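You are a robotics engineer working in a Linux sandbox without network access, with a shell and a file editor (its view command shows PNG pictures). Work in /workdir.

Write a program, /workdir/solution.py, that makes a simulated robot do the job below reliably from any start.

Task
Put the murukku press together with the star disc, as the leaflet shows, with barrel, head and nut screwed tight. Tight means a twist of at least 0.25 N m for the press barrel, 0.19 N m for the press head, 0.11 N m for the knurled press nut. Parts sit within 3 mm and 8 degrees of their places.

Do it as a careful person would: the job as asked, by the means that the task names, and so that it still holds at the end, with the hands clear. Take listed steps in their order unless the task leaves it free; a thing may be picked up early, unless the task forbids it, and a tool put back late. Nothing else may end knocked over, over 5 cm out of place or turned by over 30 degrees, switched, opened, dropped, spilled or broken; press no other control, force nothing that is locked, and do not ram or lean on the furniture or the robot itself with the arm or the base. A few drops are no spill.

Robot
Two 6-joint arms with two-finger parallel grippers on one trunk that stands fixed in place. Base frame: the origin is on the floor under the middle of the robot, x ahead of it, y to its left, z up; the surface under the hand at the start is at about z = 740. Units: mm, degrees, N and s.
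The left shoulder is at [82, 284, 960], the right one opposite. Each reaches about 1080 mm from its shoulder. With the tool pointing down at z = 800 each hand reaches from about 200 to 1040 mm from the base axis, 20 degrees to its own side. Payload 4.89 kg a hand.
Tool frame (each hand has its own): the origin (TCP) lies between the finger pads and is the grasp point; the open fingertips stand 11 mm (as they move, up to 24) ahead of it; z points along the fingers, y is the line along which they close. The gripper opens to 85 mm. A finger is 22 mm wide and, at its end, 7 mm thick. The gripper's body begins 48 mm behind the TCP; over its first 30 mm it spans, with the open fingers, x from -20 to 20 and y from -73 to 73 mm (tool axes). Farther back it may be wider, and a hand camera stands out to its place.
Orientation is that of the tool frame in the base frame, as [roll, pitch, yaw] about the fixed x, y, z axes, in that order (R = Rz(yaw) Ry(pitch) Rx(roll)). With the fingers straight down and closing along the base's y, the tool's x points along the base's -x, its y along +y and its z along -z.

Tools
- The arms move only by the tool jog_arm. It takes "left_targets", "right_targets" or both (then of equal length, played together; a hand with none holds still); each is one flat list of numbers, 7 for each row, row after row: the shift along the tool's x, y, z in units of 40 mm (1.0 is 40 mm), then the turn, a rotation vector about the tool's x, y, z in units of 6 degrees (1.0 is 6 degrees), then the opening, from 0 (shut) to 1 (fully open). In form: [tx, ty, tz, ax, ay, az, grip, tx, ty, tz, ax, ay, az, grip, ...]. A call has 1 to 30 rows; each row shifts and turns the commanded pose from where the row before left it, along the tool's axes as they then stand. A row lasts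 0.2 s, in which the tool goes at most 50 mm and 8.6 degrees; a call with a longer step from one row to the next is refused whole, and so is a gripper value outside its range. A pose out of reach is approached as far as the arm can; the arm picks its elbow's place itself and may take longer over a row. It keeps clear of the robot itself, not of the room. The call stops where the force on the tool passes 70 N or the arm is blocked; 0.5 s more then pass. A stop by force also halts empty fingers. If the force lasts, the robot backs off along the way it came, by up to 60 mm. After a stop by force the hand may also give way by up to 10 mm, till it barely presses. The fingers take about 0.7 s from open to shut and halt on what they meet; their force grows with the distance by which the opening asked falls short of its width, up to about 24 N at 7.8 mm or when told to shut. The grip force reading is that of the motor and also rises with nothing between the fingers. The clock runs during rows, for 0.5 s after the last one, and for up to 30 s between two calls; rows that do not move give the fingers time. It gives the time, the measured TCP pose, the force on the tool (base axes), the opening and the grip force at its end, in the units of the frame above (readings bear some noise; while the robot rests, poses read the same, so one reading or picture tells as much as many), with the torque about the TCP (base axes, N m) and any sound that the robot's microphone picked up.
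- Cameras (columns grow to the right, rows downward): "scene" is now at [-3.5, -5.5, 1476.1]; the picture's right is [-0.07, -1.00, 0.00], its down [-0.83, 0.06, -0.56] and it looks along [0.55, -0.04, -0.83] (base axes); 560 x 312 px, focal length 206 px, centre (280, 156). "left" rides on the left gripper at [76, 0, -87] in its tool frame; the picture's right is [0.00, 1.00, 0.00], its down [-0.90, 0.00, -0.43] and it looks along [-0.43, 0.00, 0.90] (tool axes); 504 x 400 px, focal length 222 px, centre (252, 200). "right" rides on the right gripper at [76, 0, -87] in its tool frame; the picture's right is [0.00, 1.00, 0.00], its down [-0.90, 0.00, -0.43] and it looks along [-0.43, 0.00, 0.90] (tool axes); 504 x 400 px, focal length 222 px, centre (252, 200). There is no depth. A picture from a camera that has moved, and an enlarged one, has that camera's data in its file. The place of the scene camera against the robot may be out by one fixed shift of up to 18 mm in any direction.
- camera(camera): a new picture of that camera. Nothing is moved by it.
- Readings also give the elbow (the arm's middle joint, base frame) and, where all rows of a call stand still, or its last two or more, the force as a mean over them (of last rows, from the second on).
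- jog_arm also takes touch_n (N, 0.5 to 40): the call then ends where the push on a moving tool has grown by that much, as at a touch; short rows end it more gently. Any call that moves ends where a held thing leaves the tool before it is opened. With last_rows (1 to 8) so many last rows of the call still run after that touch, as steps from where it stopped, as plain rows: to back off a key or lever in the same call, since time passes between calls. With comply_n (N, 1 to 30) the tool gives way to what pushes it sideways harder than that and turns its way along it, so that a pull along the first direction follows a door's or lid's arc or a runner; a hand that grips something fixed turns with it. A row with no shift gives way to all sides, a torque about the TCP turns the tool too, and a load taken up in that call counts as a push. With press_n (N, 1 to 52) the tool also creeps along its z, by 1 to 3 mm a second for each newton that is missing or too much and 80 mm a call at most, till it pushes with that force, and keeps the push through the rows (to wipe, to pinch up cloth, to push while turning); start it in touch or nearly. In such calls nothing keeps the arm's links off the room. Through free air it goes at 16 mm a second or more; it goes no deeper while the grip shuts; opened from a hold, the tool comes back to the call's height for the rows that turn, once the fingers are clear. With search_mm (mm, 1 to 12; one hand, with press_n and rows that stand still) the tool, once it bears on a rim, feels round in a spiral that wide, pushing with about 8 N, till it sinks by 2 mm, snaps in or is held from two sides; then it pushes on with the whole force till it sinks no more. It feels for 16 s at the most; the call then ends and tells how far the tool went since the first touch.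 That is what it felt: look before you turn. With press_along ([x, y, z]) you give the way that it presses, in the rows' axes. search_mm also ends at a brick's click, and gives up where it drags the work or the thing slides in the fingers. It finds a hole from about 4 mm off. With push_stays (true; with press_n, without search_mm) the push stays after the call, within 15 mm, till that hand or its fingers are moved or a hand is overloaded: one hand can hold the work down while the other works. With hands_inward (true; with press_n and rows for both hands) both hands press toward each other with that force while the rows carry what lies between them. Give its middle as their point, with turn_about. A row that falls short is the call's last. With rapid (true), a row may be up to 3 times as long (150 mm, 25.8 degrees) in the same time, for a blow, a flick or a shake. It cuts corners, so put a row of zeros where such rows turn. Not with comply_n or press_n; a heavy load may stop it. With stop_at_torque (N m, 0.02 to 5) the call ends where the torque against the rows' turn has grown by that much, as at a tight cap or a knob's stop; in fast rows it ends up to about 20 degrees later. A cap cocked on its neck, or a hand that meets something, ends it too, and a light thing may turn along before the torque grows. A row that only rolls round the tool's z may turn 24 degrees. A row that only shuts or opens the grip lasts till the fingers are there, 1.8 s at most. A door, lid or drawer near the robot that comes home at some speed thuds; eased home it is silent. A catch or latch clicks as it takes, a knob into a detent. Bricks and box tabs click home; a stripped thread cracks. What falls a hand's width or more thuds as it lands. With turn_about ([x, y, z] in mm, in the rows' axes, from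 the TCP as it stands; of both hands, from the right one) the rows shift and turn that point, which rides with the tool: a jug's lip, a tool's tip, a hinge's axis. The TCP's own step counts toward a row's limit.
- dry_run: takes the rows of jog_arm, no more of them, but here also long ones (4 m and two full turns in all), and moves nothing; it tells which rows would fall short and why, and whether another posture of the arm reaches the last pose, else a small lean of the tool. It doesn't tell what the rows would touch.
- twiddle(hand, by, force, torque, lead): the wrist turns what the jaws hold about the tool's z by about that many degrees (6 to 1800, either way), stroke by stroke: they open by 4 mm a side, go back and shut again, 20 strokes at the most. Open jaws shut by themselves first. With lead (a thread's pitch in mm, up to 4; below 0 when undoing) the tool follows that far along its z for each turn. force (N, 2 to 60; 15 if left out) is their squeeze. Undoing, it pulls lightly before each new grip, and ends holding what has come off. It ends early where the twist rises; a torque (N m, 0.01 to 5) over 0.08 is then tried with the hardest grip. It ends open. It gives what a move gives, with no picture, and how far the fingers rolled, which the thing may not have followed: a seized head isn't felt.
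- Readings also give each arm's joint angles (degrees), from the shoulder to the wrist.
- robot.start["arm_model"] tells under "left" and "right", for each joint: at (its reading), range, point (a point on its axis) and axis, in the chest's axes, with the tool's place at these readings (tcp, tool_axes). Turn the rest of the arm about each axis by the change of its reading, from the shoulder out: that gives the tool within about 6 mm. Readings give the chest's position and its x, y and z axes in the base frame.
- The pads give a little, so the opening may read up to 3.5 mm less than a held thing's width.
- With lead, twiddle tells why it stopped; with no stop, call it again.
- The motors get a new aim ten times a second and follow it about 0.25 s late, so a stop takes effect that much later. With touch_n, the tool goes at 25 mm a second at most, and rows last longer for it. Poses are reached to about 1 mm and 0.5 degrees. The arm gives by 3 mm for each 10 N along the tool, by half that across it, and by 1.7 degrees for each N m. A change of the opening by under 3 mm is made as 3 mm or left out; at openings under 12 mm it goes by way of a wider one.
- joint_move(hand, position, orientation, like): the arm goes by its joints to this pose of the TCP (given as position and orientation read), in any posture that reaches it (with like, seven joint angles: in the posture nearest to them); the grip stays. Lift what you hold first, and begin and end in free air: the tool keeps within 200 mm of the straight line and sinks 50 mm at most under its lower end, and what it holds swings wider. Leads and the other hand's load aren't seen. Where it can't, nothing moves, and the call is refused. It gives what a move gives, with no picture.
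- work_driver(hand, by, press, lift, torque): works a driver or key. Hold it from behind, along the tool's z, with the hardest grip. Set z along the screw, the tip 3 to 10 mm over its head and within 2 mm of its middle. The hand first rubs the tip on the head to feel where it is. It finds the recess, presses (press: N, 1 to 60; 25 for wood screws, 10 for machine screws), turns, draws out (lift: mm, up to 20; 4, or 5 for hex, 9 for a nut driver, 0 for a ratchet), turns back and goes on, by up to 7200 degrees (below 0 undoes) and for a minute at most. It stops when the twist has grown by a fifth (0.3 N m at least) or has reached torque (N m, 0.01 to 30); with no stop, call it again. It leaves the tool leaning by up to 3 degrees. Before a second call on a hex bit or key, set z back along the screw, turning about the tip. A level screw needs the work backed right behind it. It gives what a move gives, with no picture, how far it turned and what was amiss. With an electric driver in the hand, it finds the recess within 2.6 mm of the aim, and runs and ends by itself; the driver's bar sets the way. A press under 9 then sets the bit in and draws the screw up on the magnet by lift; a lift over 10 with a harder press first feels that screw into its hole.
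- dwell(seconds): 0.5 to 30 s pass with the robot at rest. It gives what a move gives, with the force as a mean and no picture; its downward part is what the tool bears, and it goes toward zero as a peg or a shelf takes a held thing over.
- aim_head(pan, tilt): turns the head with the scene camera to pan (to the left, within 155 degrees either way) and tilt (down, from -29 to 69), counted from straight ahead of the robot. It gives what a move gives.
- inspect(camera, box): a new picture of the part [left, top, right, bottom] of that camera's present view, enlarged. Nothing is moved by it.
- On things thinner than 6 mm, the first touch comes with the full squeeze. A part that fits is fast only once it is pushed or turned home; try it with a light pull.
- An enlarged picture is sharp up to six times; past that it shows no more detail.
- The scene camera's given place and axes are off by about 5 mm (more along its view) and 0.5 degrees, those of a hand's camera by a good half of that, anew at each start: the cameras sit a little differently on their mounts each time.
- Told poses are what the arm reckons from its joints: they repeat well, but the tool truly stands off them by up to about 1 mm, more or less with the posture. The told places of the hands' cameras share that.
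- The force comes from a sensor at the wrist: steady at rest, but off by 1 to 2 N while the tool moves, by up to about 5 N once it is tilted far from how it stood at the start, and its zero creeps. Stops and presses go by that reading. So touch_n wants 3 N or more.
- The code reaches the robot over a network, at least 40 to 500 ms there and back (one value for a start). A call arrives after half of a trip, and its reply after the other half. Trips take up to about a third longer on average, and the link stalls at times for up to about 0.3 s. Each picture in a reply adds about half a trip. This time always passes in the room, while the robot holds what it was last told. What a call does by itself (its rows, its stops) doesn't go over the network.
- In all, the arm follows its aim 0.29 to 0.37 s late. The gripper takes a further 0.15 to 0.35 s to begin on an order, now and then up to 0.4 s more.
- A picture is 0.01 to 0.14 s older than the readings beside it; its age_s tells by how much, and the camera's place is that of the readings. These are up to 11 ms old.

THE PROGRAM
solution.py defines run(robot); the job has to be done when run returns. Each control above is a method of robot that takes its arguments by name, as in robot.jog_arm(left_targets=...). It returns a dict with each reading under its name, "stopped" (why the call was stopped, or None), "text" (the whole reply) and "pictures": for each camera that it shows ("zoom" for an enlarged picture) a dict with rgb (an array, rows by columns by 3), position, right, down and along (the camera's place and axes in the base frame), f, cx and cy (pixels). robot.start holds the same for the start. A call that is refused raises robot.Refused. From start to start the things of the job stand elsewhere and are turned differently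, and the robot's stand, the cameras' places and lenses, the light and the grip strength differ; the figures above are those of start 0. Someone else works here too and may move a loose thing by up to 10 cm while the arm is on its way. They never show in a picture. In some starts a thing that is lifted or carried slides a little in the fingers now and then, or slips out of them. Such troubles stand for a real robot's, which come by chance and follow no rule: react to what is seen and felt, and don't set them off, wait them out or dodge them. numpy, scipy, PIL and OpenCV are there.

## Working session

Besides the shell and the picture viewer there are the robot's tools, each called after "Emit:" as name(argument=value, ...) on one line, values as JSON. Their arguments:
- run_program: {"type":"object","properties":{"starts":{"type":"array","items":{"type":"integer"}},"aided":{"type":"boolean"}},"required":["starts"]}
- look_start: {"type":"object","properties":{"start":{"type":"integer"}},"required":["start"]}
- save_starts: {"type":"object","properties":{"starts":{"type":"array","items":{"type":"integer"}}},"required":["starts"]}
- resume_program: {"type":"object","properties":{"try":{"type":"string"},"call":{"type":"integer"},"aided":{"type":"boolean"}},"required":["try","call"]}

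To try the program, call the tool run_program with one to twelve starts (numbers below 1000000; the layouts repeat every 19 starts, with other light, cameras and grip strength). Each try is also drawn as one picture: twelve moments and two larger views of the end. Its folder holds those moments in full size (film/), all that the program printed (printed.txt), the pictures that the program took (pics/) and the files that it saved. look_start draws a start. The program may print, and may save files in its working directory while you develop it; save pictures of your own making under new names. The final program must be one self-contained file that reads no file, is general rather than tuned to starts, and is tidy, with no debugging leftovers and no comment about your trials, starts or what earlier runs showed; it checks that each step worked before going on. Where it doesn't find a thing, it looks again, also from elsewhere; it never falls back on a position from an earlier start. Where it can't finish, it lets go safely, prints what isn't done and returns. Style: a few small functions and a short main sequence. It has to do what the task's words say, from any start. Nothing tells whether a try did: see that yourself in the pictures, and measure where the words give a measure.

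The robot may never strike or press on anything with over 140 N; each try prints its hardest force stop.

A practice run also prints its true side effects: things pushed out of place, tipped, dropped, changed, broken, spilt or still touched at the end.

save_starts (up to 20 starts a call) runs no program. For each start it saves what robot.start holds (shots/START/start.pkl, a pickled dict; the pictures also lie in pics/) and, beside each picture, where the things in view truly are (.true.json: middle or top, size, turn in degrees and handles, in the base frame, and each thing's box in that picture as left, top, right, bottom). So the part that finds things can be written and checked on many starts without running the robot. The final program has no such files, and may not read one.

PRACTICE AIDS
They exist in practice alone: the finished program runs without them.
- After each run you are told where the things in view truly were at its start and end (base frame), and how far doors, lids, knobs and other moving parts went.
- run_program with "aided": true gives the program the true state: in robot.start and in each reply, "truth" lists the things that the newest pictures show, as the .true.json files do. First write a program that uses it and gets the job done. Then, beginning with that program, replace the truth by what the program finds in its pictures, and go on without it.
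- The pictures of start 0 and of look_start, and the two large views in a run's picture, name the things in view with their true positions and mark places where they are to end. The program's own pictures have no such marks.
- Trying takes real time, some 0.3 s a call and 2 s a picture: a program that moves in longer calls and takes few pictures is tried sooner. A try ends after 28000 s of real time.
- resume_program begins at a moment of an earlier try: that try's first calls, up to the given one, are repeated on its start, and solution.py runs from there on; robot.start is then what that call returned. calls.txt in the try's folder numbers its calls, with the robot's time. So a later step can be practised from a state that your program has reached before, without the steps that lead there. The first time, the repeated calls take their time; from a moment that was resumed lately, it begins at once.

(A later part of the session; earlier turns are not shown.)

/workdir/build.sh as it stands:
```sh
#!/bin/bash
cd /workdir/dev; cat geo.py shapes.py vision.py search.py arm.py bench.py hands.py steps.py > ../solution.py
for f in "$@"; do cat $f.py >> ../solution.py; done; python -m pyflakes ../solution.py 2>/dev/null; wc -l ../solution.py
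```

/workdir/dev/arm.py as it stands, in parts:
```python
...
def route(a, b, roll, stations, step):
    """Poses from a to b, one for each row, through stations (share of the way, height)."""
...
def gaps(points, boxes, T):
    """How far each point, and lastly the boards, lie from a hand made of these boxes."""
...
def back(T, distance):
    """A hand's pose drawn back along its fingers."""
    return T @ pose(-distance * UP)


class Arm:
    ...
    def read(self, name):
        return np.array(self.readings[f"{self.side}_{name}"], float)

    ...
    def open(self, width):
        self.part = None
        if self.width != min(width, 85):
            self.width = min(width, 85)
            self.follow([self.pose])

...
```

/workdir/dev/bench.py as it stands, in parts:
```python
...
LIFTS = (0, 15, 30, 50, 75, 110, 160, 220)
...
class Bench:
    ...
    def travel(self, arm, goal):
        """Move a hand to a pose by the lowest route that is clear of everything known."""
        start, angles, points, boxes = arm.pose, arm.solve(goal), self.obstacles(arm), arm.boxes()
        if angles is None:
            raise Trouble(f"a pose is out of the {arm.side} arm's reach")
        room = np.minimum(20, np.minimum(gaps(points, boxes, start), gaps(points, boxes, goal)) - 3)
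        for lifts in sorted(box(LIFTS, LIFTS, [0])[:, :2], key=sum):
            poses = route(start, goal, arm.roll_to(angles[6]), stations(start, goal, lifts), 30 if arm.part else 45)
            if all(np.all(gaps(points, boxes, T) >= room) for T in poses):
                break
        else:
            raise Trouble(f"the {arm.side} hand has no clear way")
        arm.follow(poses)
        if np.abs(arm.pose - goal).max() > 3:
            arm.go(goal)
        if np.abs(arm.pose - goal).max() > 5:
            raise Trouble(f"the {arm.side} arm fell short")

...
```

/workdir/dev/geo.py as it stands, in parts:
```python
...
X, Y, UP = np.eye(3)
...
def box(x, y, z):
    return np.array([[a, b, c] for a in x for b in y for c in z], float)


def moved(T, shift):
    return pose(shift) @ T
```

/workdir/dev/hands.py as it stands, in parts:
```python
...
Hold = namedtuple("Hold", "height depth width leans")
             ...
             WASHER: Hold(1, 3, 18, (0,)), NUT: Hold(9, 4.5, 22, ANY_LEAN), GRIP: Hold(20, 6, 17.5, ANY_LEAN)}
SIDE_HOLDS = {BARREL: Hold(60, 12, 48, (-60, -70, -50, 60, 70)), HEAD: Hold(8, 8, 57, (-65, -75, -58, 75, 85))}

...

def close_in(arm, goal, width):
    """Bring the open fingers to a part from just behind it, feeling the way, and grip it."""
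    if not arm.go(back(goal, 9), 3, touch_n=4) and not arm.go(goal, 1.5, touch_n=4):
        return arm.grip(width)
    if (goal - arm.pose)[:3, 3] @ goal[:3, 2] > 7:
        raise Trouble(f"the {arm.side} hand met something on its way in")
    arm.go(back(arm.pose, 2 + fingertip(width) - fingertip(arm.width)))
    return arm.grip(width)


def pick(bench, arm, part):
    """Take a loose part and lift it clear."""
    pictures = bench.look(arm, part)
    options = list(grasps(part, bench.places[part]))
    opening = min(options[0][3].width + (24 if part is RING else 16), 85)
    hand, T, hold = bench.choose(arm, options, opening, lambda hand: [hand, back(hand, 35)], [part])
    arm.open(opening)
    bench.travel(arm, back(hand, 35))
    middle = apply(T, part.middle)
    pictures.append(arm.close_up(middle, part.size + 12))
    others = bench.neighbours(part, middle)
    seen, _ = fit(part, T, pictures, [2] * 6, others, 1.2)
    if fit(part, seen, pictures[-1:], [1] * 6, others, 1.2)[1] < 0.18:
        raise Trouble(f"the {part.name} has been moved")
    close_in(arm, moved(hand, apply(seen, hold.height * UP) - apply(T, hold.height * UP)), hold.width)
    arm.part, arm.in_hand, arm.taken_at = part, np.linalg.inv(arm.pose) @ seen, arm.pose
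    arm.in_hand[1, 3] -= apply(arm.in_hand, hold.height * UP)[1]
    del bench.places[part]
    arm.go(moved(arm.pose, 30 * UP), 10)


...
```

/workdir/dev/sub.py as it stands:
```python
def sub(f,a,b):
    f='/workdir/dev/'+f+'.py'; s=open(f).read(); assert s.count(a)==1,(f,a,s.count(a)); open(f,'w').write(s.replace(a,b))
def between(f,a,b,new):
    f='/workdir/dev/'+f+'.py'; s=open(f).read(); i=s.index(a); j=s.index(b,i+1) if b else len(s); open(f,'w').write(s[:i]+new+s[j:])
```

```bash
cd /workdir; python - <<'E'
exec(open('/workdir/dev/sub.py').read())
between('bench','        room = np.minimum(20','            poses = route(','''        room = np.minimum(gaps(points, boxes, start), gaps(points, boxes, goal)) - 3
        for margin, lifts in product((20, 4), sorted(box(LIFTS, LIFTS, [0])[:, :2], key=sum)):
''')
sub('bench','>= room) for T','>= np.minimum(room, margin)) for T')
sub('hands','BARREL: Hold(60, 12,','BARREL: Hold(66, 12,')
sub('hands','lambda hand: [hand, back(hand, 35)], [part])','way_in, [part])')
sub('hands','''def close_in(''','''def way_in(hand):
    return [hand, back(hand, 35), moved(back(hand, 35), 40 * UP)]


def close_in(''')
E
./build.sh;export OMP_NUM_THREADS=1 OPENBLAS_NUM_THREADS=1; (python dev/fake.py "[7,13,26,35,37,41,45,55]+list(range(57,75))" > /tmp/f1.txt &  python dev/fake.py "range(75,100)" > /tmp/f2.txt; wait); cat /tmp/f1.txt /tmp/f2.txt | sort -n | grep -v "cpu=[0-9]* $" | cut -c1-200
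```

```text
1125 ../solution.py
13 Done. 1 t=778 calls=388 pics=163 cpu=8 ba+ gap10 az90 lean-70 q7 -58
35 Done. 1 t=782 calls=386 pics=163 cpu=8 pi- gap6 az109 lean25 q7 -38
41 Done. 1 t=784 calls=389 pics=163 cpu=7 he- gap8 az-108 lean28 q7 90
55 Done. 1 t=765 calls=383 pics=163 cpu=7 cr- gap6 az99 lean0 q7 46
62 Done. 1 t=768 calls=385 pics=163 cpu=7 ba+ gap10 az60 lean-70 q7 -145
71 Done. 1 t=767 calls=384 pics=163 cpu=8 ba+ gap10 az90 lean-70 q7 -86
76 Done. 1 t=769 calls=383 pics=163 cpu=8 ba+ gap10 az90 lean-70 q7 -85
86 Done. 1 t=766 calls=384 pics=163 cpu=7 cr- gap6 az29 lean0 q7 144
89 Done. 1 t=770 calls=384 pics=163 cpu=8 cr- gap9 az106 lean0 q7 62
90 Done. 1 t=765 calls=385 pics=163 cpu=7 ba+ gap10 az90 lean-70 q7 -86
98 Done. 1 t=776 calls=385 pics=163 cpu=7 ba+ gap10 az90 lean-70 q7 -52; l unreachable [475. -56. 818.]
```

Emit:
run_program(starts=[0,21,22,24], aided=true)

```text
start 0: the program ran to its end; ended at 1762 s after 1058 calls; force stops 0; side effects: none; picture: runs/030_start0/film.png
truly, at the start (base frame, mm): press ring middle [532.0, -63.0, 749.0], turned -107.0 degrees; star disc middle [395.0, 285.0, 758.0], turned 90.0 degrees; press piston middle [522.0, 185.0, 763.0], turned -77.0 degrees; press crank middle [353.0, -382.0, 759.0], turned 23.0 degrees; press washer middle [485.0, 235.0, 757.0], turned 90.0 degrees; crank grip middle [309.0, -326.0, 754.0], turned -150.0 degrees; press barrel middle [604.0, 335.0, 772.0], turned -165.0 degrees; press head middle [485.0, 361.0, 765.0], turned -136.0 degrees; knurled press nut middle [595.0, -342.0, 757.0], turned 47.0 degrees; towel middle [748.0, -164.0, 763.0], its own corners [[807.0, -182.0, 741.0], [778.0, -259.0, 741.0], [778.0, -248.0, 750.0], [782.0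, -48.0, 741.0]], 23% lying open; murukku press leaflet middle [789.0, 207.0, 873.0], turned -95.0 degrees; press disc board middle [480.0, 285.0, 748.0], turned -90.0 degrees; ribbon disc middle [395.0, 375.0, 758.0], turned 90.0 degrees; press crank board middle [484.0, -299.0, 744.0], turned -93.0 degrees; sieve disc middle [395.0, 195.0, 758.0], turned 90.0 degrees
truly, at the end (base frame, mm): press ring middle [546.0, 0.0, 749.0], turned 25.0 degrees; star disc middle [546.0, 1.0, 745.0], turned -146.0 degrees; press piston middle [522.0, 185.0, 763.0], turned -77.0 degrees; press crank middle [353.0, -382.0, 759.0], turned 23.0 degrees; press washer middle [485.0, 235.0, 757.0], turned 90.0 degrees; crank grip middle [309.0, -326.0, 754.0], turned -150.0 degrees; press barrel middle [546.0, 0.0, 791.0], turned -142.0 degrees; press head middle [483.0, 362.0, 765.0], turned -153.0 degrees; knurled press nut middle [595.0, -342.0, 757.0], turned 47.0 degrees; press crank board middle [484.0, -299.0, 744.0], turned -93.0 degrees; press disc board middle [480.0, 285.0, 748.0], turned -90.0 degrees; ribbon disc middle [395.0, 375.0, 758.0], turned 90.0 degrees; sieve disc middle [395.0, 195.0, 758.0], turned 90.0 degrees; towel middle [748.0, -164.0, 763.0], its own corners [[807.0, -182.0, 741.0], [778.0, -259.0, 741.0], [778.0, -248.0, 750.0], [782.0, -48.0, 741.0]], 23% lying open; murukku press leaflet middle [789.0, 207.0, 873.0], turned -95.0 degrees
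solution.py:367: RuntimeWarning: Mean of empty slice.
  total[0] += (picture.sample(blur, some(np.c_[layers]), uv) / some(np.c_[expected])).real.mean(0)
  ret = um.true_divide(
solution.py:368: RuntimeWarning: Mean of empty slice.
  total[1] += picture.sample(blur, -1, uv).real.mean(0)
set_ring (ring): the ring has been moved
screw (barrel): the barrel does not come tight
screw (barrel): the barrel does not come tight
screw (barrel): the barrel does not come tight
screw (barrel): the barrel does not come tight
Not done: screw (barrel), fit_part (piston), fit_part (head), screw (head), fit_part (crank), fit_part (washer), fit_part (nut), screw (nut), fit_part (grip)

start 21: the program ran to its end; ended at 1722 s after 1127 calls; force stops 0; side effects: none; picture: runs/030_start21/film.png
truly, at the start (base frame, mm): press ring middle [678.0, 42.0, 749.0], turned -92.0 degrees; star disc middle [590.0, 293.0, 758.0], turned 89.0 degrees; press piston middle [832.0, 175.0, 761.0], turned 91.0 degrees; press crank middle [712.0, -311.0, 767.0], turned 124.0 degrees; press washer middle [679.0, 241.0, 757.0], turned 89.0 degrees; crank grip middle [529.0, -321.0, 762.0], turned -76.0 degrees; press barrel middle [769.0, 300.0, 772.0], turned -34.0 degrees; press head middle [687.0, 341.0, 765.0], turned -41.0 degrees; knurled press nut middle [625.0, -342.0, 757.0], turned 163.0 degrees; ribbon disc middle [593.0, 383.0, 758.0], turned 89.0 degrees; sieve disc middle [588.0, 203.0, 758.0], turned 89.0 degrees; press disc board middle [675.0, 291.0, 748.0], turned -91.0 degrees; press crank board middle [673.0, -319.0, 744.0], turned -106.0 degrees; towel middle [948.0, -164.0, 763.0], its own corners [[1007.0, -182.0, 741.0], [978.0, -259.0, 741.0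], [978.0, -248.0, 750.0], [982.0, -48.0, 741.0]], 23% lying open
truly, at the end (base frame, mm): press ring middle [739.0, 32.0, 749.0], turned 176.0 degrees; star disc middle [739.0, 31.0, 745.0], turned 5.0 degrees; press piston middle [833.0, 174.0, 761.0], turned 91.0 degrees; press crank middle [710.0, -311.0, 767.0], turned 124.0 degrees; press washer middle [680.0, 240.0, 757.0], turned 89.0 degrees; crank grip middle [527.0, -319.0, 762.0], turned -76.0 degrees; press barrel middle [739.0, 32.0, 791.0], turned 95.0 degrees; press head middle [687.0, 340.0, 765.0], turned -59.0 degrees; knurled press nut middle [605.0, -339.0, 757.0], turned 164.0 degrees; ribbon disc middle [593.0, 382.0, 758.0], turned 89.0 degrees; sieve disc middle [589.0, 203.0, 758.0], turned 89.0 degrees; press crank board middle [671.0, -318.0, 744.0], turned -106.0 degrees; press disc board middle [676.0, 290.0, 748.0], turned -91.0 degrees
solution.py:367: RuntimeWarning: Mean of empty slice.
  total[0] += (picture.sample(blur, some(np.c_[layers]), uv) / some(np.c_[expected])).real.mean(0)
  ret = um.true_divide(
solution.py:368: RuntimeWarning: Mean of empty slice.
  total[1] += picture.sample(blur, -1, uv).real.mean(0)
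fit_part (barrel): the barrel does not go into its place
fit_part (barrel): the barrel does not sit in its place
screw (barrel): the barrel does not come tight
screw (barrel): the barrel does not come tight
screw (barrel): the barrel does not come tight
screw (barrel): the barrel does not come tight
Not done: screw (barrel), fit_part (piston), fit_part (head), screw (head), fit_part (crank), fit_part (washer), fit_part (nut), screw (nut), fit_part (grip)

start 22: the program ran to its end; ended at 217 s after 193 calls; force stops 0; side effects: none; picture: runs/030_start22/film.png
truly, at the start (base frame, mm): press ring middle [479.0, -92.0, 749.0], turned 150.0 degrees; star disc middle [345.0, 185.0, 758.0], turned 90.0 degrees; press piston middle [428.0, 32.0, 760.0], turned 134.0 degrees; press crank middle [373.0, -491.0, 759.0], turned 27.0 degrees; press washer middle [435.0, 135.0, 757.0], turned 90.0 degrees; crank grip middle [436.0, -480.0, 754.0], turned 106.0 degrees; press barrel middle [522.0, 244.0, 772.0], turned 136.0 degrees; press head middle [243.0, 66.0, 761.0], turned 99.0 degrees; towel middle [698.0, -264.0, 763.0], its own corners [[757.0, -281.0, 741.0], [728.0, -358.0, 741.0], [728.0, -348.0, 750.0], [732.0, -147.0, 741.0]], 23% lying open; murukku press leaflet middle [731.0, 146.0, 873.0], turned -98.0 degrees; press disc board middle [430.0, 185.0, 748.0], turned -90.0 degrees; sieve disc middle [345.0, 95.0, 758.0], turned 90.0 degrees; ribbon disc middle [345.0, 275.0, 758.0], turned 90.0 degrees; press crank board middle [409.0, -368.0, 744.0], turned -95.0 degrees
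truly, at the end (base frame, mm): press ring middle [475.0, -62.0, 749.0], turned 138.0 degrees; star disc middle [475.0, -61.0, 745.0], turned 76.0 degrees; press piston middle [428.0, 32.0, 760.0], turned 134.0 degrees; press crank middle [373.0, -491.0, 759.0], turned 27.0 degrees; press washer middle [435.0, 135.0, 757.0], turned 90.0 degrees; crank grip middle [436.0, -480.0, 754.0], turned 106.0 degrees; press barrel middle [475.0, -62.0, 791.0], turned 79.0 degrees; press head middle [243.0, 67.0, 761.0], turned 99.0 degrees; knurled press nut middle [468.0, -353.0, 757.0], turned -82.0 degrees; press crank board middle [409.0, -368.0, 744.0], turned -95.0 degrees; press disc board middle [430.0, 185.0, 748.0], turned -90.0 degrees; ribbon disc middle [345.0, 275.0, 758.0], turned 90.0 degrees; sieve disc middle [345.0, 95.0, 758.0], turned 90.0 degrees; towel middle [698.0, -264.0, 763.0], its own corners [[757.0, -281.0, 741.0], [728.0, -358.0, 741.0], [728.0, -348.0, 750.0], [732.0, -147.0, 741.0]], 23% lying open; murukku press leaflet middle [731.0, 146.0, 873.0], turned -98.0 degrees
solution.py:367: RuntimeWarning: Mean of empty slice.
  total[0] += (picture.sample(blur, some(np.c_[layers]), uv) / some(np.c_[expected])).real.mean(0)
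  ret = um.true_divide(
solution.py:368: RuntimeWarning: Mean of empty slice.
  total[1] += picture.sample(blur, -1, uv).real.mean(0)
fit_part (barrel): the barrel does not sit in its place
fit_part (barrel): the barrel does not sit in its place
fit_part (barrel): the barrel does not sit in its place
fit_part (barrel): the barrel does not sit in its place
Not done: fit_part (barrel), screw (barrel), fit_part (piston), fit_part (head), screw (head), fit_part (crank), fit_part (washer), fit_part (nut), screw (nut), fit_part (grip)

start 24: the program ran to its end; ended at 1632 s after 1031 calls; force stops 0; side effects: none; picture: runs/030_start24/film.png
truly, at the start (base frame, mm): press ring middle [566.0, -28.0, 749.0], turned -78.0 degrees; star disc middle [477.0, 287.0, 758.0], turned 92.0 degrees; press piston middle [620.0, 226.0, 763.0], turned 92.0 degrees; press crank middle [568.0, -276.0, 767.0], turned -38.0 degrees; press washer middle [569.0, 240.0, 757.0], turned 92.0 degrees; crank grip middle [698.0, -296.0, 762.0], turned 166.0 degrees; press barrel middle [641.0, 296.0, 772.0], turned -77.0 degrees; press head middle [674.0, 373.0, 765.0], turned -65.0 degrees; knurled press nut middle [489.0, -333.0, 757.0], turned 35.0 degrees; sieve disc middle [480.0, 197.0, 758.0], turned 92.0 degrees; press disc board middle [562.0, 290.0, 748.0], turned -88.0 degrees; press crank board middle [574.0, -288.0, 744.0], turned -98.0 degrees; ribbon disc middle [474.0, 377.0, 758.0], turned 92.0 degrees; murukku press leaflet middle [854.0, 223.0, 873.0], turned -86.0 degrees; towel middle [848.0, -164.0, 763.0], its own corners [[907.0, -182.0, 741.0], [878.0, -259.0, 741.0], [878.0, -248.0, 750.0], [882.0, -48.0, 741.0]], 23% lying open
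truly, at the end (base frame, mm): press ring middle [626.0, 5.0, 749.0], turned 96.0 degrees; star disc middle [625.0, 5.0, 745.0], turned -120.0 degrees; press piston middle [620.0, 226.0, 763.0], turned 92.0 degrees; press crank middle [566.0, -275.0, 767.0], turned -38.0 degrees; press washer middle [569.0, 240.0, 757.0], turned 92.0 degrees; crank grip middle [696.0, -295.0, 762.0], turned 166.0 degrees; press barrel middle [626.0, 5.0, 791.0], turned -113.0 degrees; press head middle [673.0, 372.0, 765.0], turned -82.0 degrees; knurled press nut middle [476.0, -327.0, 757.0], turned 35.0 degrees; ribbon disc middle [474.0, 377.0, 758.0], turned 92.0 degrees; press disc board middle [562.0, 290.0, 748.0], turned -88.0 degrees; press crank board middle [572.0, -288.0, 744.0], turned -99.0 degrees; sieve disc middle [480.0, 197.0, 758.0], turned 92.0 degrees; murukku press leaflet middle [854.0, 223.0, 873.0], turned -86.0 degrees; towel middle [848.0, -164.0, 763.0], its own corners [[907.0, -182.0, 741.0], [878.0, -259.0, 741.0], [878.0, -248.0, 750.0], [882.0, -48.0, 741.0]], 23% lying open
solution.py:367: RuntimeWarning: Mean of empty slice.
  total[0] += (picture.sample(blur, some(np.c_[layers]), uv) / some(np.c_[expected])).real.mean(0)
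  ret = um.true_divide(
solution.py:368: RuntimeWarning: Mean of empty slice.
  total[1] += picture.sample(blur, -1, uv).real.mean(0)
fit_part (barrel): the barrel does not sit in its place
screw (barrel): the barrel does not come tight
screw (barrel): the barrel does not come tight
screw (barrel): the barrel does not come tight
screw (barrel): the barrel does not come tight
Not done: screw (barrel), fit_part (piston), fit_part (head), screw (head), fit_part (crank), fit_part (washer), fit_part (nut), screw (nut), fit_part (grip)
```

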